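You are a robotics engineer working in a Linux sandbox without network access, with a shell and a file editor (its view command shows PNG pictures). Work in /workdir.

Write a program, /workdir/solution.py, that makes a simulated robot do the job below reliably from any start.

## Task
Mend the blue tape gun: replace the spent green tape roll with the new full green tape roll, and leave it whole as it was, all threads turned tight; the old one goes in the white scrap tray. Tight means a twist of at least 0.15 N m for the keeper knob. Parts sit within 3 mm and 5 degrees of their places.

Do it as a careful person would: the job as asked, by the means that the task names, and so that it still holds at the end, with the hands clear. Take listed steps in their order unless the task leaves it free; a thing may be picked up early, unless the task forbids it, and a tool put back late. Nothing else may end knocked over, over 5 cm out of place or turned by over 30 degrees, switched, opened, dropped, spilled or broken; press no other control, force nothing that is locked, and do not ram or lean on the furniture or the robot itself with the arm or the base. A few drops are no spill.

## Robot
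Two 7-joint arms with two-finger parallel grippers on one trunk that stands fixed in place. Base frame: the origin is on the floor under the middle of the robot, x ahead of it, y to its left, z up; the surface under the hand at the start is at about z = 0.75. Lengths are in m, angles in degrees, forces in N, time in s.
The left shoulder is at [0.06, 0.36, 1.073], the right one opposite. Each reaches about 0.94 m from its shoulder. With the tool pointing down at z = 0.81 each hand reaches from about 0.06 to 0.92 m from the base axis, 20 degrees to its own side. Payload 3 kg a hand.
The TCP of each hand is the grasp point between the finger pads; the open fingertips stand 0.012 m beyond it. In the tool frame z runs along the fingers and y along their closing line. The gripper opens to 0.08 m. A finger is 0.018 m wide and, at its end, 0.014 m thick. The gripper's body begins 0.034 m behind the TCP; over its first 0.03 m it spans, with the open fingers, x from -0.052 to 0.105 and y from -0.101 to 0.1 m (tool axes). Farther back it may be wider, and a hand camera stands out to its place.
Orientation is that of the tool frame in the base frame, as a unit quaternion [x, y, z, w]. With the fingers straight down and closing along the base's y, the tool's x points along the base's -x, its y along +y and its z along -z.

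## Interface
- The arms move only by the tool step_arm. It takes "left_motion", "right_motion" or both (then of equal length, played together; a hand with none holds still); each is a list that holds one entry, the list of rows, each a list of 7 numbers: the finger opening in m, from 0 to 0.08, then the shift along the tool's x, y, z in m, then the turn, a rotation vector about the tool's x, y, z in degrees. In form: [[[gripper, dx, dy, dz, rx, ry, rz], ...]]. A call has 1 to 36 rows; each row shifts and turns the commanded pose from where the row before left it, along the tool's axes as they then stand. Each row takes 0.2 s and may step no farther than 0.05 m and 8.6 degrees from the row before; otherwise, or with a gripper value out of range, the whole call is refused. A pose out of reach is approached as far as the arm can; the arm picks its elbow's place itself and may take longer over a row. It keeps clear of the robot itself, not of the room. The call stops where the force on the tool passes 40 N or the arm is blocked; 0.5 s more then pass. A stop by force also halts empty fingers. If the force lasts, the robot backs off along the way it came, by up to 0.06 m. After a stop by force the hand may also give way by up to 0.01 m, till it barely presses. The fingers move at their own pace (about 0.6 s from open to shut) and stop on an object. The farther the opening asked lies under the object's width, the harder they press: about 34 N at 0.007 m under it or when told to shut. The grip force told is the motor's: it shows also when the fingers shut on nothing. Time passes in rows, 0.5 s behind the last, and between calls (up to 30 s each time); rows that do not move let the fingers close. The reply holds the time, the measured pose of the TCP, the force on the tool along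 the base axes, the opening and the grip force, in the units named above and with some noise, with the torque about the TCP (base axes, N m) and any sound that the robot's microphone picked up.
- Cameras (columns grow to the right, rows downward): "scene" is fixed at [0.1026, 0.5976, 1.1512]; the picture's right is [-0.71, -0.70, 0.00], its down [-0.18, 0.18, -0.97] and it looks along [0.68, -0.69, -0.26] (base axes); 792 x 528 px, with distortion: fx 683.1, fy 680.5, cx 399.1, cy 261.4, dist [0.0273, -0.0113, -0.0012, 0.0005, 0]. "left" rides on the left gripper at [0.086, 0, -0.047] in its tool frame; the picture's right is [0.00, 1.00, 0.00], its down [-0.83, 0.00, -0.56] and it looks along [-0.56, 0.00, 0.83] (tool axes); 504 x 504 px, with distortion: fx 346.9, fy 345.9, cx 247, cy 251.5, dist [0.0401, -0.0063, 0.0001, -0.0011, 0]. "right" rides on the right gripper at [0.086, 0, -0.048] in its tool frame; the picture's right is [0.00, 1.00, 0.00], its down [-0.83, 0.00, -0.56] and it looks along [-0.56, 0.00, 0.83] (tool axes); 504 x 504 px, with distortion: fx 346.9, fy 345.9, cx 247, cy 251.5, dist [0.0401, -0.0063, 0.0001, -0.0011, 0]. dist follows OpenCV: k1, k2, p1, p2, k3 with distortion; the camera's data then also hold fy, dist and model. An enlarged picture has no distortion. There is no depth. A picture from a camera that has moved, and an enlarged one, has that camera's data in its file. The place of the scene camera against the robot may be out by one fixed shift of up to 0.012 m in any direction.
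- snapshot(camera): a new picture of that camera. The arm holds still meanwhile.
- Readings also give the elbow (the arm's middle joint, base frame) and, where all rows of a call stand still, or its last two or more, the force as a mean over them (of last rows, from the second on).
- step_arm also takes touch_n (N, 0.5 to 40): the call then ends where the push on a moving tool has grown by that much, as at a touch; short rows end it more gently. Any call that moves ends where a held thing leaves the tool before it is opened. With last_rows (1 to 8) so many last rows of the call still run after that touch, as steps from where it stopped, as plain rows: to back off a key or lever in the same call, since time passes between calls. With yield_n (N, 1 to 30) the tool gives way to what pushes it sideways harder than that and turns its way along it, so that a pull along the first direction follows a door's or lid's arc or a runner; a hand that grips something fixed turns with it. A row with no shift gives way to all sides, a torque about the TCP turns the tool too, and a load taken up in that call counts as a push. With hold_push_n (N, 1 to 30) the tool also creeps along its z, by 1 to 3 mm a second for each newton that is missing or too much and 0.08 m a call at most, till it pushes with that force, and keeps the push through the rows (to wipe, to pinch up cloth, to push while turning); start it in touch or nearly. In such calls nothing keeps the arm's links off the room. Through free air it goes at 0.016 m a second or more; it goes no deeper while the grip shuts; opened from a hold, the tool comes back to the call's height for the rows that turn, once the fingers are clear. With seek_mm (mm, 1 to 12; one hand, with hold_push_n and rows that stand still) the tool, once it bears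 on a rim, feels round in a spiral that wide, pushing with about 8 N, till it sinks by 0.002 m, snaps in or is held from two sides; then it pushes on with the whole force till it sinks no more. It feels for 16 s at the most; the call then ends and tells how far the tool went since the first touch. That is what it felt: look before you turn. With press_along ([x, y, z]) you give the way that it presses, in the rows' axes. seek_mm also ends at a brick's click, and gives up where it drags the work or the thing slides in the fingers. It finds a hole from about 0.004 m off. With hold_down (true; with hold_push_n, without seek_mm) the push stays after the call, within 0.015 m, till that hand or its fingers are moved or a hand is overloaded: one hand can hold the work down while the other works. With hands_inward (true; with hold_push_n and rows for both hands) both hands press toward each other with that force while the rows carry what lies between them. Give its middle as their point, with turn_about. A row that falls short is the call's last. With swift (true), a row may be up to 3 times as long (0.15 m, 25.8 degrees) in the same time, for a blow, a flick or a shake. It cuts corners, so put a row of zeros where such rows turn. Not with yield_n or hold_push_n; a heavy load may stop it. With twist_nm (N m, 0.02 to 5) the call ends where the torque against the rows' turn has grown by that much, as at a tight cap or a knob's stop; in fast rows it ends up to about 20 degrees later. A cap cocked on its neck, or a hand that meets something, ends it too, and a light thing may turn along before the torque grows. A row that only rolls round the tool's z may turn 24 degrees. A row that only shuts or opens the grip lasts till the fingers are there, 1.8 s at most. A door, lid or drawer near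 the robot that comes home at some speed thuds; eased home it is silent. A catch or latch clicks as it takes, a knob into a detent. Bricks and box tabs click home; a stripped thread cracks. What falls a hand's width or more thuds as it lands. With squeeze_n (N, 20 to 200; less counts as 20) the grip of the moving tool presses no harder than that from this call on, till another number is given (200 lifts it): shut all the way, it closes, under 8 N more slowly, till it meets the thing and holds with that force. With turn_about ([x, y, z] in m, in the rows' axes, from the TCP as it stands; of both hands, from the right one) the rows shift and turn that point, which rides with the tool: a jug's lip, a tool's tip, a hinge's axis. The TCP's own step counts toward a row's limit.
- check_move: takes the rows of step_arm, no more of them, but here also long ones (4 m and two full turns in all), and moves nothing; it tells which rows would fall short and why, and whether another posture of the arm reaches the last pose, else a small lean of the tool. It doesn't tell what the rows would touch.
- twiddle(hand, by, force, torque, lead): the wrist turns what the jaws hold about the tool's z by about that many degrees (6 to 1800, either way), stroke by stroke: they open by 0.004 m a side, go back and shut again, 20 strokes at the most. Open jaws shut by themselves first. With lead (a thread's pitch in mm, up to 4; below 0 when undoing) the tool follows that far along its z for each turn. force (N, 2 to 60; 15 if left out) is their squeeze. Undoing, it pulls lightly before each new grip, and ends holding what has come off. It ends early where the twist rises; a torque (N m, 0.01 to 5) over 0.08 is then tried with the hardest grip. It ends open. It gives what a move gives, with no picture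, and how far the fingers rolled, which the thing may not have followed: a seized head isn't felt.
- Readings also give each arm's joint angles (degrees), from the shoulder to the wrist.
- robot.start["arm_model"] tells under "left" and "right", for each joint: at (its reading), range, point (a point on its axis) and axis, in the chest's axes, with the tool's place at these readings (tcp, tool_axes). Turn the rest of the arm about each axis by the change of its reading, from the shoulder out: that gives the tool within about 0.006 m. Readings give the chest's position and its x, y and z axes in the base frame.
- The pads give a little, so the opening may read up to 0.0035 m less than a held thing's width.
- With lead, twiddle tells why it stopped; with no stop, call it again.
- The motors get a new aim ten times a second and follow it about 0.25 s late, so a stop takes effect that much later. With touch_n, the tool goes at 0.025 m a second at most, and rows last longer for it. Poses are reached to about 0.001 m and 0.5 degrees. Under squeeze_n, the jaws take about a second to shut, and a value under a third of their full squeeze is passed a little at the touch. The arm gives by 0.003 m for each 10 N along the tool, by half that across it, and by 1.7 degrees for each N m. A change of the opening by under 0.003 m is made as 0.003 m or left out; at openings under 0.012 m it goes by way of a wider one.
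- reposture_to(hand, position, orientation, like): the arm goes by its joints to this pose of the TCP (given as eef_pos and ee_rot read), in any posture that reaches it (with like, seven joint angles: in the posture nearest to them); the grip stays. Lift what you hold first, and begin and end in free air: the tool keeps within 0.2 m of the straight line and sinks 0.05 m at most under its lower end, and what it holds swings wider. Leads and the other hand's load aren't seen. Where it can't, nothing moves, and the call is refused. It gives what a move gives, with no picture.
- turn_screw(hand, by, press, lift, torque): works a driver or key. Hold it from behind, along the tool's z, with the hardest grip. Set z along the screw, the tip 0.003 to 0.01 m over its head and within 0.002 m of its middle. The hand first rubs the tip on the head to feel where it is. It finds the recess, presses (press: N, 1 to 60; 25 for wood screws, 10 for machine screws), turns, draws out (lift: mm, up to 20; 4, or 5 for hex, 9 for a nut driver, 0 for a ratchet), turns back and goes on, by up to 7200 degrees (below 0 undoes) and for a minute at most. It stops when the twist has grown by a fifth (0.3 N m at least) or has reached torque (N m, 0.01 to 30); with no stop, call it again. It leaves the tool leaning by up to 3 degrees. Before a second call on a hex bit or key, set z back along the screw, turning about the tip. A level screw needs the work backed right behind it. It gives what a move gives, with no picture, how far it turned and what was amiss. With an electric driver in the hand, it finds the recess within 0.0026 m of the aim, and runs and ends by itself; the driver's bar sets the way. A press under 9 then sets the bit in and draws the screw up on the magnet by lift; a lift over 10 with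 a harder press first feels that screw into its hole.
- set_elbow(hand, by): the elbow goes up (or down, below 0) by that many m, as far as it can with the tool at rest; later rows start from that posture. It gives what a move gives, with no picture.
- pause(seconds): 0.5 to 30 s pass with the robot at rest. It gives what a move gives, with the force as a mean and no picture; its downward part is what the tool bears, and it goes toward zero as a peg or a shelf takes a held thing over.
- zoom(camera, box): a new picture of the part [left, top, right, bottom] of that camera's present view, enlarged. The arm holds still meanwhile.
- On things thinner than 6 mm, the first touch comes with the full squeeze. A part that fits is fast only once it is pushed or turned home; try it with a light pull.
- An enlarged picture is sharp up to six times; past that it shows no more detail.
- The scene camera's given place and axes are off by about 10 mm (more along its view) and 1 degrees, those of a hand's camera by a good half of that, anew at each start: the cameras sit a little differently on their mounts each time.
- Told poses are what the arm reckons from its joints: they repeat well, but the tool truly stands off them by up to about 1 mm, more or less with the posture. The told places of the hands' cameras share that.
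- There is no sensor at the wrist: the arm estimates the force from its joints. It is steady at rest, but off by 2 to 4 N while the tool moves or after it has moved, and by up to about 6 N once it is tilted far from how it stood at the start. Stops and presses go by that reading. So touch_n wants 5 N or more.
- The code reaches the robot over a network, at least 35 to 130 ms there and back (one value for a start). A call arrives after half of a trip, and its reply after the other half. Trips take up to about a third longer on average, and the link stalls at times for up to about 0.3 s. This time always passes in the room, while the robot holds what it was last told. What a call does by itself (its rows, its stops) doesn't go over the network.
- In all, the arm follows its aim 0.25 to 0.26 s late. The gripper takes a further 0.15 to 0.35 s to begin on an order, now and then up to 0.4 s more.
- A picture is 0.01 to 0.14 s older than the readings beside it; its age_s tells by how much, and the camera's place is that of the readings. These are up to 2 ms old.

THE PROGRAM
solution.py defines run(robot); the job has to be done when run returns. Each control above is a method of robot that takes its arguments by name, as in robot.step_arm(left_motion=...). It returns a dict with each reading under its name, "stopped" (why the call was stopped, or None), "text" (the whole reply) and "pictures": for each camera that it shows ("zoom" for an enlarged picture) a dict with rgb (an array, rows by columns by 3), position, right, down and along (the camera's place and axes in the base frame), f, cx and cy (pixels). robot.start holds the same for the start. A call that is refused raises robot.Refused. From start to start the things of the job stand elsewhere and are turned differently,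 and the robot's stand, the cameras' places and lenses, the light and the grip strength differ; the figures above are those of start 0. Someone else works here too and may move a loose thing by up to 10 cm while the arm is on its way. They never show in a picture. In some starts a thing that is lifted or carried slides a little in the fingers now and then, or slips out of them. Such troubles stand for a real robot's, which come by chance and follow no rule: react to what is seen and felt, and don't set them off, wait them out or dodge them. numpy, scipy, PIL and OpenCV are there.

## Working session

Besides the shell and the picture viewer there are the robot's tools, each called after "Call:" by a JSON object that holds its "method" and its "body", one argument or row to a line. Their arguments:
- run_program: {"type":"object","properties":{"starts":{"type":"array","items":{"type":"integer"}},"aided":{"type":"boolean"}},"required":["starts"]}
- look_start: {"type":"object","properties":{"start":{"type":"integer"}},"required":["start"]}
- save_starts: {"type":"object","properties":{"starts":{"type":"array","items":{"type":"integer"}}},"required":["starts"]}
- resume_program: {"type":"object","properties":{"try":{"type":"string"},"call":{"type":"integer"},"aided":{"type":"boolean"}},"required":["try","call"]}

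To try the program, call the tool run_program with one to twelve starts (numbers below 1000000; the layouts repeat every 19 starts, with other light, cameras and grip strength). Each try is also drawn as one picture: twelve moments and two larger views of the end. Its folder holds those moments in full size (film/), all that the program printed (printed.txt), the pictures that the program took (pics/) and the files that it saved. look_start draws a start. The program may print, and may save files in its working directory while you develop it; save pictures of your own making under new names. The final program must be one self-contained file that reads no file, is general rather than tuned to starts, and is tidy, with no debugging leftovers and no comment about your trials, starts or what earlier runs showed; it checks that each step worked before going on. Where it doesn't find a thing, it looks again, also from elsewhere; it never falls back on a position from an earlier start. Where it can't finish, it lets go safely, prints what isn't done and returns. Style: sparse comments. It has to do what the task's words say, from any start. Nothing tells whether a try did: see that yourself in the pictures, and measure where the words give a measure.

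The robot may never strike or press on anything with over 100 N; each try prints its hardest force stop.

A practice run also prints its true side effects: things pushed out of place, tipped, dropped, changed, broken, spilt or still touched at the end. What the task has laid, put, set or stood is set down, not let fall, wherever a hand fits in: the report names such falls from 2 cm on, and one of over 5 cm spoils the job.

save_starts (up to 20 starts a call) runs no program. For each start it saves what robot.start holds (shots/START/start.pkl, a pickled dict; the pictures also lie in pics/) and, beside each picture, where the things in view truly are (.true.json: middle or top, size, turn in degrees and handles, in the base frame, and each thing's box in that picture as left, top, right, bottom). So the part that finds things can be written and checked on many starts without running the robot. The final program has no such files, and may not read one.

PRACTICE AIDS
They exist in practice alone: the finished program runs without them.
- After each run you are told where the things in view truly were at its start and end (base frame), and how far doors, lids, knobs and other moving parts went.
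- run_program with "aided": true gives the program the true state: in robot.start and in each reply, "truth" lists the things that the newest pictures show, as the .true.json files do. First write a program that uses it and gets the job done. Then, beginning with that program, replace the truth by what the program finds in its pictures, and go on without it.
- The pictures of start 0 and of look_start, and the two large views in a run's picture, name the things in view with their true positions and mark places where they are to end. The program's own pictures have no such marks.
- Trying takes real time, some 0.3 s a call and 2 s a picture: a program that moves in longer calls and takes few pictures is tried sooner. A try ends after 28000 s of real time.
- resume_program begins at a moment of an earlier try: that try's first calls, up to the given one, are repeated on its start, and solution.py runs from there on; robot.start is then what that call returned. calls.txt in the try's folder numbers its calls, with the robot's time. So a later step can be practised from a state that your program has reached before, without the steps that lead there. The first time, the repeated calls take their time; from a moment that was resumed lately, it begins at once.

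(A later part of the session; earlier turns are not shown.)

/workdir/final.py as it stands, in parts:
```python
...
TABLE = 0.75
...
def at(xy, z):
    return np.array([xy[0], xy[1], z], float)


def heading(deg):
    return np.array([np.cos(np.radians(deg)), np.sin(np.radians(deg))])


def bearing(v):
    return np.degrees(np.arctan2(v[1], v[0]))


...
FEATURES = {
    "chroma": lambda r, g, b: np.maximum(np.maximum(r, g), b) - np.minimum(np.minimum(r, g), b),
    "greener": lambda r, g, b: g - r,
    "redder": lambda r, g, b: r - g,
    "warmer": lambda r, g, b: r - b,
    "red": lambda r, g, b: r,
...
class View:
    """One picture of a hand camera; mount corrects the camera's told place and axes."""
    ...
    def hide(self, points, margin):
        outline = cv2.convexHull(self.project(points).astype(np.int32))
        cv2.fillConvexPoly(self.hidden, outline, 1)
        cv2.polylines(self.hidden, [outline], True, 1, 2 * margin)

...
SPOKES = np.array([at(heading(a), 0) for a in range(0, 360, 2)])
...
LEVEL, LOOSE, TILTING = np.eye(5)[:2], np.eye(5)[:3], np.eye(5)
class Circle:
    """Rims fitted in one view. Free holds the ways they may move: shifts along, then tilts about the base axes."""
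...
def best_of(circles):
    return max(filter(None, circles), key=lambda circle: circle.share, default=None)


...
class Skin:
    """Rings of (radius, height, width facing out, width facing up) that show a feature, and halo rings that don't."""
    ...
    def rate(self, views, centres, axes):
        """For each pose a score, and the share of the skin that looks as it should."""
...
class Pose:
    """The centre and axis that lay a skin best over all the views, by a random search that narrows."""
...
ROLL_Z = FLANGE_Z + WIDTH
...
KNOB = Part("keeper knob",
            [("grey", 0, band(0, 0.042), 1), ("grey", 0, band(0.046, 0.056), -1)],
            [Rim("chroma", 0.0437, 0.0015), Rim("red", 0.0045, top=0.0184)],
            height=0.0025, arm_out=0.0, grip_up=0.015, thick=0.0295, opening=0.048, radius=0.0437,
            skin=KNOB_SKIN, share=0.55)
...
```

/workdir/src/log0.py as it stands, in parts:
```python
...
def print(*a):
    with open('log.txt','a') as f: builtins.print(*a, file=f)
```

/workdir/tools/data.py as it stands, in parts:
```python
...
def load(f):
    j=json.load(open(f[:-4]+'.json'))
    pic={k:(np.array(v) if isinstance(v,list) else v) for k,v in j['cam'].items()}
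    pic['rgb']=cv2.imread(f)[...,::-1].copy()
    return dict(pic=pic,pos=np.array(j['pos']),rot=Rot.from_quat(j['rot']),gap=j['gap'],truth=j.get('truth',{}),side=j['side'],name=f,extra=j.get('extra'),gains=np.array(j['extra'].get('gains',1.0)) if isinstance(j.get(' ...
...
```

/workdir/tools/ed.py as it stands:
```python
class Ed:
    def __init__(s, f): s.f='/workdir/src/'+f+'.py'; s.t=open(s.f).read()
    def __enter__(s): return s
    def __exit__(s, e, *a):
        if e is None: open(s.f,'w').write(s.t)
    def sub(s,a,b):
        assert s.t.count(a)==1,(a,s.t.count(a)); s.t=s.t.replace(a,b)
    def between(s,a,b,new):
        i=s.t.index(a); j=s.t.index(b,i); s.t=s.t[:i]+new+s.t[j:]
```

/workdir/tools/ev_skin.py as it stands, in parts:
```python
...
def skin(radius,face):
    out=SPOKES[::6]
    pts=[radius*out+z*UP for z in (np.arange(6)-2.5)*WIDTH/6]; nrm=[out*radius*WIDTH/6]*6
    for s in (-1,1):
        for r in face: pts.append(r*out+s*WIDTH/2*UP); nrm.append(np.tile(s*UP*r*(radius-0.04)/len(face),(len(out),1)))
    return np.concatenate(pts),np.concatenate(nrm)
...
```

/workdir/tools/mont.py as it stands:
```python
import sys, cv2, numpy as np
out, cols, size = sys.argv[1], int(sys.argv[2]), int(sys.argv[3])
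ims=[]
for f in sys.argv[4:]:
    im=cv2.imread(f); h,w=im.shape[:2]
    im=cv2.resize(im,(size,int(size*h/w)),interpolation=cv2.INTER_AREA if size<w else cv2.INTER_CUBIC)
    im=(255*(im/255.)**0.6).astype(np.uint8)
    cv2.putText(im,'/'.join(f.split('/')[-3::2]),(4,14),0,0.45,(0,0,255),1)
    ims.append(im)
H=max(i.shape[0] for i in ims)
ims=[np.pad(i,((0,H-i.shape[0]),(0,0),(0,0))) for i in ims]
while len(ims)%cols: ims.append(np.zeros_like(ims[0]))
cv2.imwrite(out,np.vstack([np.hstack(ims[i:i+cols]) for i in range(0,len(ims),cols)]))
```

Call:
{"method": "resume_program", "body": {
  "try": "034_start121",
  "call": 180,
  "aided": true
}}

```text
start 121: the program ran to its end; ended at 472 s after 25 calls; force stops 0; side effects: rg knob is still touched; picture: runs/039_start121/film.png
truly, at the start (base frame, m): blue tape gun middle [0.655, -0.132, 0.792], turned -89.0 degrees; full green tape roll middle [0.762, 0.246, 0.774], turned 145.0 degrees; keeper knob middle [0.618, -0.2, 0.822], turned -89.0 degrees; spent green tape roll middle [0.618, -0.2, 0.787], turned -89.0 degrees; white scrap tray top [0.566, -0.391, 0.754], turned -75.0 degrees; white scrap tray middle [0.566, -0.391, 0.767], turned -75.0 degrees; ball of used tape middle [0.582, 0.175, 0.762], turned -40.0 degrees; ball of used tape middle [0.528, 0.085, 0.762], turned 10.0 degrees; ball of used tape middle [0.502, 0.235, 0.762], turned -90.0 degrees; empty tape core middle [0.538, 0.34, 0.774], turned -50.0 degrees; marker pen middle [0.515, -0.03, 0.759], turned -86.0 degrees; tape middle [0.843, -0.326, 0.774], turned to 0.0 degrees (shut 0.0, open 75.0); tape middle [0.845, -0.338, 0.774], turned to 0.0 degrees (shut 0.0, open 75.0); tape middle [0.844, -0.313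, 0.774], turned to 0.0 degrees (shut 0.0, open 75.0); tape middle [0.857, -0.292, 0.774], turned to 0.0 degrees (shut 0.0, open 75.0); tape middle [0.867, -0.284, 0.774], turned to 0.0 degrees (shut 0.0, open 75.0)
truly, at the end (base frame, m): blue tape gun middle [0.652, -0.136, 0.792], turned -89.0 degrees; full green tape roll middle [0.615, -0.204, 0.787], turned 110.0 degrees; keeper knob middle [0.616, -0.202, 0.839], turned -164.0 degrees; spent green tape roll middle [0.572, -0.392, 0.778], turned -89.0 degrees; white scrap tray middle [0.566, -0.391, 0.767], turned -75.0 degrees; marker pen middle [0.515, -0.03, 0.759], turned -86.0 degrees; empty tape core middle [0.538, 0.34, 0.774], turned -50.0 degrees; tape gun brake nut middle [0.907, -0.169, 0.801], turned to 0.0 degrees (shut 0.0, open 180.0); nearly used up tape roll middle [0.907, -0.169, 0.782], turned -90.0 degrees; tape gun hub middle [0.907, -0.169, 0.775], turned to -0.0 degrees (shut 0.0, open 360.0); tape gun middle [0.881, -0.071, 0.78], turned -48.0 degrees; spare tape roll middle [0.888, -0.324, 0.774], turned -90.0 degrees; ball of used tape middle [0.528, 0.085, 0.762], turned 10.0 degrees; ball of used tape middle [0.502, 0.235, 0.762], turned -90.0 degrees; half used brown tape roll middle [0.547, 0.595, 0.774], turned -90.0 degrees; tape gun guide middle [0.947, -0.074, 0.782], turned to -0.0 degrees (shut 0.0, open 45.0)
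truly, parts that move: tape turns from 0 (shut) to 75 (open) degrees: 0 at the start, 0 to 0 on the way, 0 at the end; tape turns from 0 (shut) to 75 (open) degrees: 0 at the start, 0 to 0 on the way, 0 at the end; tape turns from 0 (shut) to 75 (open) degrees: 0 at the start, 0 to 0 on the way, 0 at the end; tape turns from 0 (shut) to 75 (open) degrees: 0 at the start, 0 to 0 on the way, 0 at the end; tape turns from 0 (shut) to 75 (open) degrees: 0 at the start, 0 to 0 on the way, 0 at the end; tape turns from 0 (shut) to 75 (open) degrees: 0 at the start, 0 to 0 on the way, 0 at the end; tape turns from 0 (shut) to 75 (open) degrees: 0 at the start, 0 to 0 on the way, 0 at the end; tape turns from 0 (shut) to 75 (open) degrees: 0 at the start, 0 to 0 on the way, 0 at the end
above tcp [ 0.6151 -0.2031  0.8514] disc (array([ 0.6124, -0.2071,  0.8376]), np.float64(0.7), np.float64(0.23)) truth [0.615, -0.202, 0.838] 0 [0.615, -0.202, 0.787]
off 0.007 tcp [ 0.6218 -0.2031  0.8476] disc (array([ 0.6163, -0.212 ,  0.8353]), np.float64(1.0), np.float64(0.24)) truth [0.622, -0.203, 0.835] 0 [0.615, -0.202, 0.787]
off 0.004 tcp [ 0.6189 -0.2031  0.8473] disc (array([ 0.6128, -0.2129,  0.8363]), np.float64(5.4), np.float64(0.22)) truth [0.619, -0.202, 0.835] 1 [0.615, -0.202, 0.787]
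off 0.003 tcp [ 0.6193 -0.2032  0.8476] disc (array([ 0.6127, -0.2141,  0.8366]), np.float64(5.6), np.float64(0.22)) truth [0.619, -0.203, 0.835] 1 [0.615, -0.202, 0.787]
off 0.002 tcp [ 0.6161 -0.203   0.8467] disc (array([ 0.6147, -0.1988,  0.829 ]), np.float64(12.8), np.float64(0.23)) truth [0.616, -0.202, 0.834] 1 [0.615, -0.202, 0.787]
off 0.001 tcp [ 0.6162 -0.2035  0.8463] disc (array([ 0.6137, -0.2072,  0.8329]), np.float64(0.2), np.float64(0.23)) truth [0.616, -0.203, 0.834] 1 [0.615, -0.203, 0.788]
off 0 tcp [ 0.6153 -0.203   0.8419] disc (array([ 0.614 , -0.2025,  0.8264]), np.float64(0.3), np.float64(0.21)) truth [0.616, -0.202, 0.83] 0 [0.615, -0.202, 0.787]
```

```bash
cd /workdir && cat exp/s121.py | head -8 | cut -c1-600; cd runs; python3 /workdir/tools/mont.py /workdir/view/c121.png 3 504 034_start121/pics/201_right.png 039_start121/d001_right.png $(ls 034_start120/pics/*_right.png | tail -6 | head -4); grep -h "sits_square" -B5 03[23]*/log.txt | grep "look.*set_on_stud\|sits_square [TF].*0.01[0-9]*\]" | grep -v -- "-0.0[34]" | sed -E 's/.*(K\[[^]]*\][0-9]*).*/\1/' | paste - - | head -30
```

```text
def _setup(robot):
    spy = _Spy(robot); job = Job(spy)
    for side, (m, g) in {'right': ([0.0054819017361040605, -0.00038489883378571625, 0.0035592774859651744, -0.005130069417130525, -0.006165719870064616, 0.007981317223890975], [0.9868292682926829, 1.0, 1.011111111111111]), 'left': ([0.0, 0.0, 0.0, 0.0, 0.0, 0.0], [0.9123333333333333, 1.0, 1.1407407407407408])}.items():
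        getattr(job, side).mount, getattr(job, side).gains = np.array(m), np.array(g)
    return spy, job

K[.657 -.193 .878]0	       sits_square True [ 0.0012 -0.0001  0.0148]
K[.603 -.182 .877]0	       sits_square True [-0.0016 -0.0001  0.0161]
K[.514 -.226 .879]0	       sits_square True [-0.0007  0.001   0.0133]
K[.521 -.287 .878]0	       sits_square True [-0.0008 -0.0002  0.0148]
K[.563 -.137 .878]0	       sits_square True [-0.0001  0.0011  0.0145]
K[.536 -.06 .877]0	       sits_square True [-0.0013  0.0005  0.0163]
K[.596 -.101 .869]0	       sits_square False [ 0.0014 -0.0005  0.0155]
K[.597 -.1 .878]0	       sits_square True [-0.0002  0.0001  0.0144]
K[.662 -.181 .879]0	       sits_square True [-0.0007  0.0005  0.0119]
K[.492 -.112 .878]0	       sits_square True [-0.0009  0.0011  0.0153]
K[.539 -.164 .877]1	K[.557 -.034 .878]0
       sits_square True [-0.0012  0.0007  0.0153]	K[.52 -.054 .878]0
       sits_square True [-0.0003  0.0007  0.0153]	
```

View /workdir/view/c121.png

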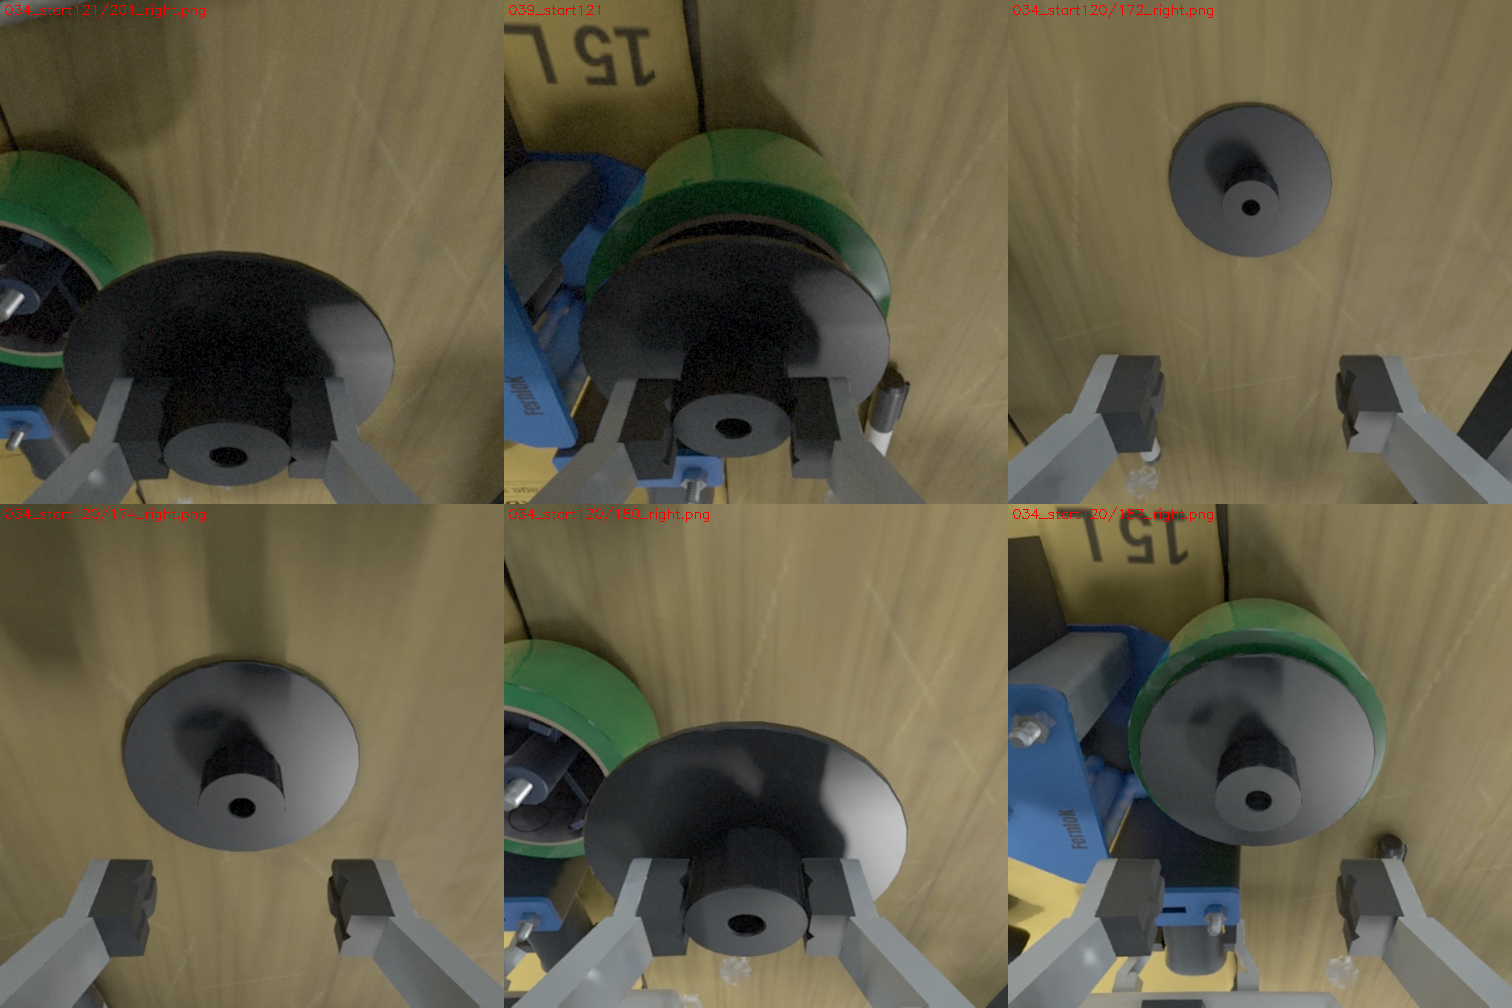

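```bash
cd /workdir && cat > tools/ev_knob.py <<'EOF'
import json, glob, sys, time
import numpy as np, cv2
for _f in ('head','vision','things'): exec(open(f'/workdir/src/{_f}.py').read())
np.set_printoptions(precision=3,suppress=True,linewidth=170)
def dview(f):
    j=json.load(open(f)); p=j['cam']; p['rgb']=cv2.imread(f[:-5]+'.png')[...,::-1]
    v=View(p,np.array(j['extra']['mount']),np.array(j['extra']['gains']))
    pos,rot=np.array(j['pos']),Rot.from_quat(j['rot'])
    for s in (-1,1):
        v.hide(pos+rot.apply([(x,s*(j['gap']/2+y),z) for x in (-0.011,0.011) for y,z in ((-0.001,0.013),(0.016,0.013),(-0.001,-0.036),(0.035,-0.036))]),5)
    return v,j
def triples(pattern='/workdir/runs/*/d*_right.json'):
    fs=[f for f in sorted(glob.glob(pattern)) if json.load(open(f)).get('extra',{}).get('where','').endswith('lay_knob_flat')]
    return [fs[i:i+3] for i in range(0,len(fs),3)]
if __name__=='__main__':
  for t in triples():
    vs,js=zip(*map(dview,t)); k=js[0]['truth'].get('keeper knob')
    near=np.mean([np.array(j['pos'][:2])-0.06*Rot.from_quat(j['rot']).apply([1,0,0])[:2] for j in js],0)
    print(t[0][14:], 'truth',k and (k['centre'],k['tilt']),'near',near)
    t0=time.time()
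    for c in [near]+[near+0.075*heading(w) for w in range(0,360,60)]:
        p=Pose(vs,KNOB.skin,c,0.045); tilt=p.slant*heading(bearing(p.axis)+90)
        cs=[Circle(v,KNOB.rims,p.centre,TILTING,0.004,tilt) for v in vs]
        print('    ',p.centre,'slant %.0f way %.0f share %.2f score %.2f'%(p.slant,bearing(p.axis),p.share,p.score),np.array([c.share for c in cs]))
    print('    time',round(time.time()-t0,1))
EOF
python3 tools/ev_knob.py; cat exp/k.py | tail -30
```

```text
027_start45/d028_right.json truth ([0.544, -0.222, 0.79], 51) near [ 0.57  -0.214]
     [ 0.551 -0.221  0.785] slant 48 way -167 share 0.93 score 1.06 [0.939 0.828 0.794]
     [ 0.615 -0.203  0.825] slant 37 way -161 share 0.76 score 0.72 [0.217 0.269 0.267]
     [ 0.551 -0.221  0.785] slant 48 way -165 share 0.93 score 1.05 [0.933 0.831 0.769]
     [ 0.551 -0.221  0.784] slant 48 way -166 share 0.93 score 1.06 [0.936 0.767 0.8  ]
     [ 0.551 -0.221  0.785] slant 48 way -165 share 0.93 score 1.05 [0.936 0.831 0.789]
     [ 0.55  -0.221  0.785] slant 48 way -165 share 0.93 score 1.05 [0.933 0.764 0.797]
     [ 0.55  -0.221  0.785] slant 48 way -166 share 0.92 score 1.04 [0.936 0.831 0.792]
    time 3.8
027_start45/d060_right.json truth ([0.549, -0.215, 0.791], 56) near [ 0.555 -0.217]
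     [ 0.556 -0.215  0.787] slant 55 way -168 share 0.92 score 0.99 [0.911 0.806 0.728]
     [ 0.556 -0.215  0.786] slant 55 way -169 share 0.92 score 0.98 [0.911 0.803 0.747]
     [ 0.556 -0.215  0.786] slant 55 way -169 share 0.92 score 0.99 [0.911 0.806 0.731]
     [ 0.556 -0.215  0.786] slant 54 way -168 share 0.92 score 0.99 [0.911 0.808 0.733]
     [ 0.556 -0.215  0.786] slant 55 way -169 share 0.92 score 0.99 [0.911 0.808 0.722]
     [ 0.573 -0.336  0.787] slant 37 way 135 share 0.78 score 0.61 [0.2   0.214 0.   ]
     [ 0.556 -0.213  0.794] slant 28 way -178 share 0.82 score 0.87 [0.556 0.272 0.328]
    time 3.7
027_start45/d093_right.json truth ([0.553, -0.216, 0.792], 60) near [ 0.515 -0.225]
     [ 0.56  -0.215  0.79 ] slant 57 way -169 share 0.91 score 0.89 [0.833 0.825 0.808]
     [ 0.561 -0.214  0.788] slant 56 way -168 share 0.91 score 0.89 [0.831 0.825 0.806]
     [ 0.561 -0.214  0.788] slant 56 way -169 share 0.91 score 0.89 [0.833 0.825 0.808]
     [ 0.562 -0.215  0.789] slant 54 way -167 share 0.90 score 0.89 [0.833 0.828 0.808]
     [ 0.494 -0.239  0.888] slant 46 way 104 share 0.72 score 0.74 [0.217 0.225 0.117]
     [ 0.523 -0.339  0.827] slant 30 way 121 share 0.70 score 0.57 [0.303 0.403 0.167]
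     [ 0.556 -0.339  0.808] slant 33 way 152 share 0.74 score 0.60 [0.161 0.297 0.153]
    time 3.7
027_start45/d155_right.json truth ([0.558, -0.218, 0.793], 66) near [ 0.54  -0.221]
     [ 0.566 -0.217  0.791] slant 64 way -167 share 0.90 score 0.87 [0.831 0.828 0.739]
     [ 0.566 -0.217  0.79 ] slant 64 way -167 share 0.91 score 0.87 [0.822 0.828 0.647]
     [ 0.566 -0.217  0.791] slant 63 way -167 share 0.90 score 0.87 [0.825 0.831 0.733]
     [ 0.566 -0.217  0.79 ] slant 64 way -167 share 0.91 score 0.87 [0.819 0.833 0.731]
     [ 0.508 -0.238  0.889] slant 47 way 98 share 0.73 score 0.76 [0.181 0.258 0.183]
     [ 0.572 -0.337  0.788] slant 36 way 138 share 0.77 score 0.60 [0.158 0.317 0.153]
     [ 0.573 -0.337  0.787] slant 36 way 141 share 0.77 score 0.61 [0.183 0.319 0.106]
    time 3.6
035_start121/d055_right.json truth ([0.642, -0.273, 0.789], 50) near [ 0.615 -0.205]
     [ 0.618 -0.207  0.824] slant 24 way -180 share 0.81 score 1.00 [0.319 0.35  0.269]
     [ 0.619 -0.206  0.824] slant 23 way 179 share 0.81 score 1.00 [0.417 0.339 0.283]
     [ 0.617 -0.206  0.824] slant 24 way 179 share 0.81 score 1.00 [0.303 0.35  0.283]
     [ 0.618 -0.207  0.824] slant 25 way 179 share 0.81 score 1.00 [0.328 0.347 0.278]
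     [ 0.618 -0.206  0.824] slant 24 way 179 share 0.81 score 1.00 [0.325 0.347 0.275]
     [ 0.617 -0.207  0.824] slant 24 way 179 share 0.81 score 1.00 [0.264 0.353 0.269]
     [ 0.618 -0.206  0.823] slant 23 way 178 share 0.81 score 1.00 [0.417 0.361 0.289]
    time 3.6

def _setup(robot):
    spy = _Spy(robot); job = Job(spy)
    for side, (m, g) in {'right': ([0.006004129876958284, 0.0024056699770729274, 0.004121433988630377, -0.005582193737418825, -0.0036128082775495054, 0.006224623747215795], [1.0058333333333334, 1.0, 0.9692307692307695]), 'left': ([0.0, 0.0, 0.0, 0.0, 0.0, 0.0], [0.9736363636363635, 1.0, 0.9992156862745099])}.items():
        getattr(job, side).mount, getattr(job, side).gains = np.array(m), np.array(g)
    return spy, job

FORWARD = 1; DROPS = (0.08, 0.015, 0.03, 0.07, 0.09, 0.06, 0.045)
def _dropk(job, arm, xy, way):
    job.carry(arm, xy - 0.03 * heading(way), job.forward + 90)
    step = arm.rot.inv().apply(at(0.02 * heading(way), 0))
    arm.play([[0.045, *(step * (i < 3)), 0, 0, 0] for i in range(4)]); arm.sync()
    job.let_go(arm); arm.robot.pause(seconds=1.0)
def run(robot):
    spy, job = _setup(robot); R = job.right
    R.load, R.offset, R.grip = KNOB, np.array([0, 0, KNOB.grip_up]), 0.0
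    job.hub, job.forward, job.steadied = R.pos[:2].copy(), FORWARD, True
    job.knob_spot = job.on_gun(-0.21, -0.04)
    way = bearing(job.on_gun(-0.21, -0.04) - job.hub)
    for s in DROPS:
        _log('=== DROP', s)
        _dropk(job, R, job.hub + s * heading(way), way)
        try: job.pick_knob()
        except Failure as f: _log('FAILED', f); return
```

```bash
cd /workdir && python3 - <<'EOF'
import sys; sys.path.insert(0,'tools')
from ed import Ed
with Ed('vision') as e:
    e.sub('''    def __init__(self, views, skin, near, half=0.055):''','''    def __init__(self, views, skin, near, half=0.055, avoid=()):''')
    e.sub('''            scores, shares = skin.rate(views, centres, axes)
''','''            scores, shares = skin.rate(views, centres, axes)
            for place in avoid:
                scores[np.linalg.norm(centres - place, axis=1) < 0.035] = -np.inf
''')
EOF
cat > /tmp/t.py <<'EOF'
exec(open('/workdir/tools/ev_knob.py').read().split("if __name__")[0])
for t in triples():
    vs,js=zip(*map(dview,t)); k=js[0]['truth'].get('keeper knob')
    near=np.mean([np.array(j['pos'][:2])-0.06*Rot.from_quat(j['rot']).apply([1,0,0])[:2] for j in js],0)
    print(t[0][14:], 'truth',k and (k['centre'],k['tilt']),'near',near)
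    t0=time.time(); avoid=[]
    for _ in range(5):
        p=Pose(vs,KNOB.skin,near,0.1,avoid); tilt=p.slant*heading(bearing(p.axis)+90); avoid.append(p.centre)
        cs=[Circle(v,KNOB.rims,p.centre,TILTING,0.004,tilt) for v in vs]
        print('    ',p.centre,'slant %.0f way %.0f share %.2f score %.2f'%(p.slant,bearing(p.axis),p.share,p.score),np.array([c.share for c in cs]), best_of(cs).centre, round(best_of(cs).slant))
    print('    time',round(time.time()-t0,1))
EOF
python3 /tmp/t.py
```

```text
027_start45/d028_right.json truth ([0.544, -0.222, 0.79], 51) near [ 0.57  -0.214]
     [ 0.551 -0.221  0.784] slant 48 way -165 share 0.93 score 1.05 [0.933 0.828 0.792] [ 0.549 -0.221  0.785] 50
     [ 0.616 -0.203  0.825] slant 39 way -162 share 0.77 score 0.72 [0.197 0.333 0.267] [ 0.617 -0.207  0.822] 43
     [ 0.511 -0.229  0.903] slant 49 way 113 share 0.73 score 1.03 [0.261 0.158 0.1  ] [ 0.511 -0.23   0.903] 49
     [ 0.522 -0.23   0.869] slant 42 way 106 share 0.71 score 0.77 [0.35  0.267 0.197] [ 0.547 -0.223  0.805] 15
     [ 0.542 -0.226  0.818] slant 12 way 95 share 0.69 score 0.61 [0.331 0.194 0.186] [ 0.541 -0.227  0.819] 10
    time 6.0
027_start45/d060_right.json truth ([0.549, -0.215, 0.791], 56) near [ 0.555 -0.217]
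     [ 0.556 -0.215  0.786] slant 55 way -168 share 0.92 score 0.99 [0.911 0.806 0.719] [ 0.555 -0.214  0.787] 56
     [ 0.612 -0.204  0.824] slant 64 way -162 share 0.75 score 0.61 [0.194 0.369 0.214] [ 0.614 -0.203  0.831] 60
     [ 0.547 -0.22   0.821] slant 19 way 139 share 0.68 score 0.55 [0.342 0.228 0.194] [ 0.547 -0.219  0.817] 19
     [ 0.574 -0.336  0.787] slant 36 way 139 share 0.78 score 0.61 [0.189 0.211 0.144] [ 0.568 -0.326  0.8  ] 39
     [ 0.56  -0.335  0.82 ] slant 29 way 117 share 0.72 score 0.57 [0.175 0.153 0.175] [ 0.548 -0.327  0.838] 37
    time 5.5
027_start45/d093_right.json truth ([0.553, -0.216, 0.792], 60) near [ 0.515 -0.225]
     [ 0.561 -0.215  0.789] slant 56 way -169 share 0.91 score 0.90 [0.836 0.781 0.806] [ 0.559 -0.215  0.788] 60
     [ 0.555 -0.339  0.808] slant 33 way 151 share 0.74 score 0.60 [0.192 0.269 0.15 ] [ 0.537 -0.313  0.83 ] 35
     [ 0.523 -0.339  0.828] slant 31 way 119 share 0.70 score 0.57 [0.353 0.325 0.169] [ 0.522 -0.339  0.829] 33
     [ 0.544 -0.224  0.819] slant 49 way -139 share 0.69 score 0.50 [0.464 0.306 0.161] [ 0.545 -0.222  0.817] 50
     [ 0.592 -0.203  0.821] slant 44 way -156 share 0.70 score 0.43 [0.2   0.314 0.247] [ 0.587 -0.199  0.818] 35
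    time 5.8
027_start45/d155_right.json truth ([0.558, -0.218, 0.793], 66) near [ 0.54  -0.221]
     [ 0.566 -0.217  0.791] slant 63 way -167 share 0.90 score 0.87 [0.819 0.833 0.742] [ 0.565 -0.217  0.79 ] 66
     [ 0.551 -0.222  0.822] slant 20 way 139 share 0.69 score 0.53 [0.272 0.211 0.164] [ 0.557 -0.22   0.815] 21
     [ 0.608 -0.206  0.82 ] slant 54 way -159 share 0.72 score 0.52 [0.139 0.361 0.181] [ 0.598 -0.2    0.826] 50
     [ 0.572 -0.337  0.787] slant 36 way 142 share 0.77 score 0.60 [0.172 0.311 0.15 ] [ 0.572 -0.335  0.785] 37
     [ 0.555 -0.337  0.819] slant 24 way 131 share 0.72 score 0.57 [0.4   0.356 0.175] [ 0.547 -0.331  0.829] 25
    time 6.1
035_start121/d055_right.json truth ([0.642, -0.273, 0.789], 50) near [ 0.615 -0.205]
     [ 0.618 -0.206  0.824] slant 22 way 178 share 0.81 score 1.00 [0.422 0.336 0.269] [ 0.625 -0.204  0.817] 21
     [ 0.621 -0.202  0.789] slant 28 way -79 share 0.77 score 0.57 [0.256 0.194 0.314] [ 0.615 -0.215  0.801] 25
     [ 0.604 -0.235  0.843] slant 48 way -167 share 0.67 score 0.62 [0.233 0.175 0.233] [ 0.611 -0.238  0.835] 47
     [ 0.636 -0.251  0.763] slant 20 way -155 share 0.72 score 0.47 [0.289 0.233 0.247] [ 0.622 -0.246  0.788] 24
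     [ 0.634 -0.242  0.807] slant 32 way -147 share 0.66 score 0.45 [0.147 0.211 0.206] [ 0.637 -0.25   0.796] 31
    time 6.2
```

```bash
cd /workdir && cat > /tmp/t.py <<'EOF'
exec(open('/workdir/tools/ev_knob.py').read().split("if __name__")[0])
rate0=Skin.rate
def make(mode):
    def rate(self,views,centres,axes):
        s,sh=rate0(self,views,centres,axes)
        if mode=='share':
            zmin=centres[:,2]-0.0437*np.sqrt(1-axes[:,2]**2)
            return sh-20*(TABLE-0.004-zmin).clip(0), sh
        return s,sh
    return rate
for t in triples()[::2]:
    vs,js=zip(*map(dview,t)); k=js[0]['truth'].get('keeper knob')
    near=np.mean([np.array(j['pos'][:2])-0.06*Rot.from_quat(j['rot']).apply([1,0,0])[:2] for j in js],0)
    print(t[0][14:], 'truth',k and (k['centre'],k['tilt']),'near',near)
    for mode in ('score','share'):
      Skin.rate=make(mode)
      for sub in [vs]+[[v] for v in vs]:
        avoid=[]
        for _ in range(2):
            p=Pose(sub,KNOB.skin,near,0.1,avoid); tilt=p.slant*heading(bearing(p.axis)+90); avoid.append(p.centre)
            cs=[Circle(v,KNOB.rims,p.centre,TILTING,0.004,tilt) for v in vs]
            print('    ',mode,len(sub),p.centre,'slant %.0f way %.0f share %.2f score %.2f'%(p.slant,bearing(p.axis),p.share,p.score),np.array([c.share for c in cs]), best_of(cs).centre, round(best_of(cs).slant))
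EOF
python3 /tmp/t.py | tail -34
```

```text
027_start45/d093_right.json truth ([0.553, -0.216, 0.792], 60) near [ 0.515 -0.225]
     score 3 [ 0.561 -0.215  0.789] slant 56 way -169 share 0.91 score 0.90 [0.836 0.781 0.806] [ 0.559 -0.215  0.788] 60
     score 3 [ 0.555 -0.339  0.808] slant 33 way 151 share 0.74 score 0.60 [0.192 0.269 0.15 ] [ 0.537 -0.313  0.83 ] 35
     score 1 [ 0.471 -0.315  0.878] slant 34 way -115 share 0.87 score 0.51 [0.322 0.061 0.386] [ 0.47  -0.311  0.87 ] 34
     score 1 [ 0.49  -0.325  0.85 ] slant 28 way -162 share 0.86 score 0.42 [0.319 0.147 0.383] [ 0.486 -0.325  0.842] 28
     score 1 [ 0.53  -0.179  0.863] slant 33 way -133 share 0.83 score 0.45 [0.003 0.203 0.297] [ 0.535 -0.176  0.866] 37
     score 1 [ 0.497 -0.25   0.882] slant 10 way 99 share 0.86 score 0.47 [0.264 0.322 0.228] [ 0.505 -0.259  0.875] 10
     score 1 [ 0.557 -0.267  0.866] slant 64 way -80 share 0.82 score 0.49 [0.144 0.292 0.244] [ 0.544 -0.254  0.875] 66
     score 1 [ 0.562 -0.247  0.838] slant 29 way -167 share 0.78 score 0.36 [0.258 0.197 0.408] [ 0.559 -0.259  0.852] 25
     share 3 [ 0.543 -0.22   0.821] slant 64 way 15 share 1.00 score 1.00 [0.158 0.122 0.222] [ 0.543 -0.219  0.821] 67
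     share 3 [ 0.549 -0.335  0.824] slant 72 way -7 share 1.00 score 1.00 [0.169 0.275 0.061] [ 0.544 -0.328  0.831] 73
     share 1 [ 0.441 -0.287  0.905] slant 66 way -60 share 1.00 score 1.00 [0.256 0.    0.214] [ 0.441 -0.291  0.9  ] 70
     share 1 [ 0.46  -0.248  0.907] slant 59 way 59 share 1.00 score 1.00 [0.217 0.331 0.214] [ 0.463 -0.255  0.903] 57
     share 1 [ 0.493 -0.173  0.887] slant 73 way 28 share 1.00 score 1.00 [0.192 0.261 0.317] [ 0.492 -0.159  0.879] 73
     share 1 [ 0.479 -0.21   0.903] slant 53 way -110 share 1.00 score 1.00 [0.339 0.261 0.364] [ 0.475 -0.214  0.907] 53
     share 1 [ 0.533 -0.3    0.892] slant 54 way 70 share 1.00 score 1.00 [0.156 0.228 0.225] [ 0.549 -0.327  0.88 ] 48
     share 1 [ 0.52  -0.295  0.86 ] slant 62 way 50 share 1.00 score 1.00 [0.175 0.244 0.169] [ 0.517 -0.292  0.867] 60
035_start121/d055_right.json truth ([0.642, -0.273, 0.789], 50) near [ 0.615 -0.205]
     score 3 [ 0.618 -0.206  0.824] slant 22 way 178 share 0.81 score 1.00 [0.422 0.336 0.269] [ 0.625 -0.204  0.817] 21
     score 3 [ 0.621 -0.202  0.789] slant 28 way -79 share 0.77 score 0.57 [0.256 0.194 0.314] [ 0.615 -0.215  0.801] 25
     score 1 [ 0.586 -0.227  0.873] slant 14 way 120 share 0.80 score 0.53 [0.347 0.164 0.192] [ 0.585 -0.227  0.871] 14
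     score 1 [ 0.52  -0.311  0.904] slant 37 way -179 share 0.88 score 0.53 [0.017 0.    0.039] [ 0.545 -0.364  0.979] 39
     score 1 [ 0.616 -0.203  0.829] slant 25 way -172 share 0.90 score 0.42 [0.386 0.375 0.233] [ 0.624 -0.203  0.819] 23
     score 1 [ 0.598 -0.186  0.864] slant 48 way -168 share 0.80 score 0.44 [0.314 0.242 0.189] [ 0.603 -0.181  0.853] 50
     score 1 [ 0.622 -0.288  0.89 ] slant 51 way -84 share 0.78 score 0.89 [0.    0.228 0.317] [ 0.62  -0.29   0.893] 49
     score 1 [ 0.618 -0.261  0.868] slant 47 way -127 share 0.75 score 0.59 [0.192 0.192 0.283] [ 0.617 -0.267  0.875] 46
     share 3 [ 0.596 -0.221  0.841] slant 77 way 13 share 1.00 score 1.00 [0.297 0.144 0.131] [ 0.588 -0.224  0.852] 77
     share 3 [ 0.611 -0.194  0.824] slant 72 way 13 share 1.00 score 1.00 [0.189 0.258 0.133] [ 0.605 -0.186  0.832] 72
     share 1 [ 0.501 -0.271  0.891] slant 70 way -68 share 1.00 score 1.00 [0.247 0.    0.003] [ 0.498 -0.272  0.891] 70
     share 1 [ 0.535 -0.275  0.886] slant 82 way -107 share 1.00 score 1.00 [0.147 0.    0.322] [ 0.532 -0.274  0.885] 82
     share 1 [ 0.564 -0.155  0.902] slant 75 way 8 share 1.00 score 1.00 [0.15  0.133 0.136] [ 0.573 -0.153  0.896] 75
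     share 1 [ 0.594 -0.149  0.884] slant 53 way -53 share 1.00 score 1.00 [0.147 0.128 0.15 ] [ 0.597 -0.128  0.874] 54
     share 1 [ 0.606 -0.296  0.902] slant 64 way 103 share 1.00 score 1.00 [0.011 0.    0.208] [ 0.609 -0.296  0.904] 64
     share 1 [ 0.604 -0.32   0.875] slant 75 way 64 share 1.00 score 1.00 [0.    0.139 0.319] [ 0.605 -0.319  0.871] 75
```

```bash
cd /workdir && cat > /tmp/t.py <<'EOF'
exec(open('/workdir/tools/ev_knob.py').read().split("if __name__")[0])
for t in triples():
    vs,js=zip(*map(dview,t)); k=js[0]['truth'].get('keeper knob'); hub=js[0]['truth']['spent green tape roll']['centre']
    near=np.mean([np.array(j['pos'][:2])-0.06*Rot.from_quat(j['rot']).apply([1,0,0])[:2] for j in js],0)
    print(t[0][14:], 'truth',k and (k['centre'],k['tilt']),'near',near)
    if '035' in t[0]:
        best=None
        for way in range(-110,-50,4):
            for sl in (46,50,54):
                ax=at(np.sin(np.radians(sl))*heading(way),np.cos(np.radians(sl))); c=np.array(k['centre'])-0.008*ax
                s,sh=KNOB.skin.rate(vs,c[None],ax[None])
                if best is None or s[0]>best[0]: best=(s[0],sh[0],way,sl,c)
        print('   true',best, [Circle(v,KNOB.rims,best[4],TILTING,0.004,best[3]*heading(best[2]+90)).share for v in vs])
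    for v in vs: v.hide(at(hub,ROLL_Z)+0.036*SPOKES,1)
    avoid=[]
    for _ in range(4):
        p=Pose(vs,KNOB.skin,near,0.1,avoid); tilt=p.slant*heading(bearing(p.axis)+90); avoid.append(p.centre)
        cs=[Circle(v,KNOB.rims,p.centre,TILTING,0.004,tilt) for v in vs]
        print('    ',p.centre,'slant %.0f way %.0f share %.2f score %.2f'%(p.slant,bearing(p.axis),p.share,p.score),np.array([c.share for c in cs]), best_of(cs).centre, round(best_of(cs).slant))
EOF
python3 /tmp/t.py | tail -34
```

```text
027_start45/d028_right.json truth ([0.544, -0.222, 0.79], 51) near [ 0.57  -0.214]
     [ 0.551 -0.221  0.785] slant 49 way -167 share 0.99 score 1.11 [0.933 0.797 0.8  ] [ 0.549 -0.221  0.785] 50
     [ 0.542 -0.227  0.818] slant 11 way 87 share 0.71 score 0.64 [0.325 0.169 0.156] [ 0.541 -0.227  0.819] 10
     [ 0.578 -0.336  0.784] slant 35 way 146 share 0.79 score 0.62 [0.169 0.339 0.008] [ 0.564 -0.316  0.807] 48
     [ 0.563 -0.334  0.817] slant 27 way 119 share 0.74 score 0.59 [0.269 0.256 0.144] [ 0.558 -0.328  0.829] 32
027_start45/d060_right.json truth ([0.549, -0.215, 0.791], 56) near [ 0.555 -0.217]
     [ 0.556 -0.214  0.785] slant 55 way -169 share 0.99 score 1.00 [0.906 0.8   0.708] [ 0.555 -0.214  0.787] 56
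     [ 0.545 -0.221  0.818] slant 10 way 128 share 0.70 score 0.57 [0.394 0.131 0.147] [ 0.543 -0.223  0.823] 9
     [ 0.574 -0.336  0.787] slant 37 way 136 share 0.78 score 0.61 [0.2   0.278 0.103] [ 0.566 -0.324  0.802] 37
     [ 0.56  -0.337  0.82 ] slant 22 way 128 share 0.72 score 0.58 [0.336 0.239 0.181] [ 0.541 -0.324  0.851] 41
027_start45/d093_right.json truth ([0.553, -0.216, 0.792], 60) near [ 0.515 -0.225]
     [ 0.56  -0.215  0.788] slant 56 way -168 share 0.99 score 0.91 [0.825 0.817 0.8  ] [ 0.559 -0.215  0.788] 60
     [ 0.555 -0.339  0.808] slant 33 way 147 share 0.74 score 0.60 [0.003 0.264 0.156] [ 0.542 -0.318  0.825] 35
     [ 0.524 -0.338  0.827] slant 26 way 121 share 0.70 score 0.57 [0.333 0.319 0.136] [ 0.52  -0.337  0.83 ] 29
     [ 0.541 -0.226  0.816] slant 13 way -113 share 0.71 score 0.50 [0.453 0.014 0.228] [ 0.544 -0.223  0.81 ] 14
027_start45/d155_right.json truth ([0.558, -0.218, 0.793], 66) near [ 0.54  -0.221]
     [ 0.566 -0.217  0.79 ] slant 64 way -168 share 1.00 score 0.87 [0.806 0.811 0.725] [ 0.565 -0.217  0.79 ] 66
     [ 0.573 -0.337  0.787] slant 40 way 143 share 0.77 score 0.60 [0.258 0.311 0.003] [ 0.571 -0.331  0.787] 35
     [ 0.556 -0.338  0.818] slant 26 way 134 share 0.72 score 0.57 [0.383 0.356 0.186] [ 0.548 -0.332  0.83 ] 28
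     [ 0.586 -0.207  0.764] slant 19 way -117 share 0.81 score 0.50 [0.392 0.317 0.247] [ 0.574 -0.215  0.786] 28
035_start121/d055_right.json truth ([0.642, -0.273, 0.789], 50) near [ 0.615 -0.205]
   true (np.float64(0.32901318332543134), np.float64(0.75277412469498), -66, 46, array([ 0.64 , -0.268,  0.783])) [np.float64(0.3611111111111111), np.float64(0.10277777777777777), np.float64(0.775)]
     [ 0.618 -0.206  0.824] slant 22 way 178 share 0.81 score 1.00 [0.422 0.336 0.269] [ 0.625 -0.204  0.817] 21
     [ 0.621 -0.202  0.789] slant 28 way -79 share 0.77 score 0.57 [0.256 0.194 0.314] [ 0.615 -0.215  0.801] 25
     [ 0.604 -0.235  0.843] slant 48 way -167 share 0.67 score 0.62 [0.233 0.175 0.233] [ 0.611 -0.238  0.835] 47
     [ 0.636 -0.251  0.763] slant 20 way -155 share 0.72 score 0.47 [0.289 0.233 0.247] [ 0.622 -0.246  0.788] 24
```

```bash
cd /workdir && sed -i 's/    for v in vs: v.hide(at(hub,ROLL_Z)+0.036\*SPOKES,1)/    for v in vs: v.hide(at(hub,ROLL_Z)+0.036*SPOKES,1); v.maps={}/; s/in triples():/in triples()[-1:]:/' /tmp/t.py && python3 /tmp/t.py
cat > /tmp/t2.py <<'EOF'
exec(open('/workdir/tools/ev_knob.py').read().split("if __name__")[0])
def discs(view, feature, radius, count=4):
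    """Poses (centre, axis) of discs of that radius whose outlines run along the feature's edge."""
    value = FEATURES[feature](*view.channels)
    mask = (cv2.GaussianBlur(value, (0, 0), 1.5) > 0.5).astype(np.uint8)
    outlines = cv2.findContours(mask, cv2.RETR_LIST, cv2.CHAIN_APPROX_NONE)[0]
    edge = cv2.drawContours(np.ones_like(mask), outlines, -1, 0)
    gap = cv2.distanceTransform(edge, cv2.DIST_L2, 3)
    found = []
    for outline in outlines:
        for length in (70, 120, 180):
            for start in range(0, len(outline) * (len(outline) > length), 15):
                (u, v), (a, b), turn = cv2.fitEllipse(np.roll(outline, -start, 0)[:length])
                if not (60 < b < 250 and a > 0.35 * b): continue
                ring = cv2.ellipse2Poly((round(u), round(v)), (round(a / 2), round(b / 2)), round(turn), 0, 360, 5)
                if ring.min() < 0 or ring.max() > 503: continue
                found.append((np.mean(gap[ring[:, 1], ring[:, 0]] < 2), ((u, v), (a, b), turn)))
    found.sort(key=lambda f: -f[0])
    return found, mask
ims=[]
for t in triples()[-2:]:
    vs,js=zip(*map(dview,t))
    for v,f in zip(vs,t):
        t0=time.time(); found,mask=discs(v,'grey',0.0437); print(len(found),round(time.time()-t0,2),[round(s,2) for s,_ in found[:8]])
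        im=cv2.imread(f[:-5]+'.png'); im[mask>0]=im[mask>0]//2+np.array([90,0,0],np.uint8)
        for s,e in found[:6]: cv2.ellipse(im,e,(0,0,255),1)
        ims.append(im)
cv2.imwrite('/workdir/view/e121.png',np.vstack([np.hstack(ims[:3]),np.hstack(ims[3:])]))
EOF
python3 /tmp/t2.py
```

```text
035_start121/d055_right.json truth ([0.642, -0.273, 0.789], 50) near [ 0.615 -0.205]
   true (np.float64(0.32901318332543134), np.float64(0.75277412469498), -66, 46, array([ 0.64 , -0.268,  0.783])) [np.float64(0.3611111111111111), np.float64(0.10277777777777777), np.float64(0.775)]
     [ 0.635 -0.254  0.769] slant 24 way -135 share 0.75 score 0.39 [0.192 0.139 0.256] [ 0.631 -0.257  0.782] 24
     [ 0.616 -0.206  0.824] slant 20 way 150 share 0.74 score 0.46 [0.158 0.186 0.211] [ 0.617 -0.212  0.834] 19
     [ 0.518 -0.304  0.868] slant 73 way 134 share 0.79 score 0.41 [0.128 0.    0.103] [ 0.52  -0.306  0.865] 73
     [ 0.582 -0.335  0.792] slant 34 way 109 share 0.78 score 0.57 [0.208 0.158 0.111] [ 0.595 -0.347  0.766] 32
125 0.04 [np.float64(0.77), np.float64(0.75), np.float64(0.74), np.float64(0.71), np.float64(0.64), np.float64(0.63), np.float64(0.62), np.float64(0.59)]
161 0.03 [np.float64(0.81), np.float64(0.75), np.float64(0.71), np.float64(0.71), np.float64(0.6), np.float64(0.59), np.float64(0.58), np.float64(0.58)]
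131 0.03 [np.float64(0.78), np.float64(0.75), np.float64(0.74), np.float64(0.74), np.float64(0.6), np.float64(0.59), np.float64(0.55), np.float64(0.53)]
213 0.03 [np.float64(0.73), np.float64(0.71), np.float64(0.71), np.float64(0.7), np.float64(0.7), np.float64(0.7), np.float64(0.68), np.float64(0.67)]
132 0.03 [np.float64(0.84), np.float64(0.81), np.float64(0.81), np.float64(0.79), np.float64(0.79), np.float64(0.78), np.float64(0.77), np.float64(0.74)]
143 0.03 [np.float64(0.7), np.float64(0.64), np.float64(0.55), np.float64(0.55), np.float64(0.55), np.float64(0.53), np.float64(0.52), np.float64(0.52)]
```

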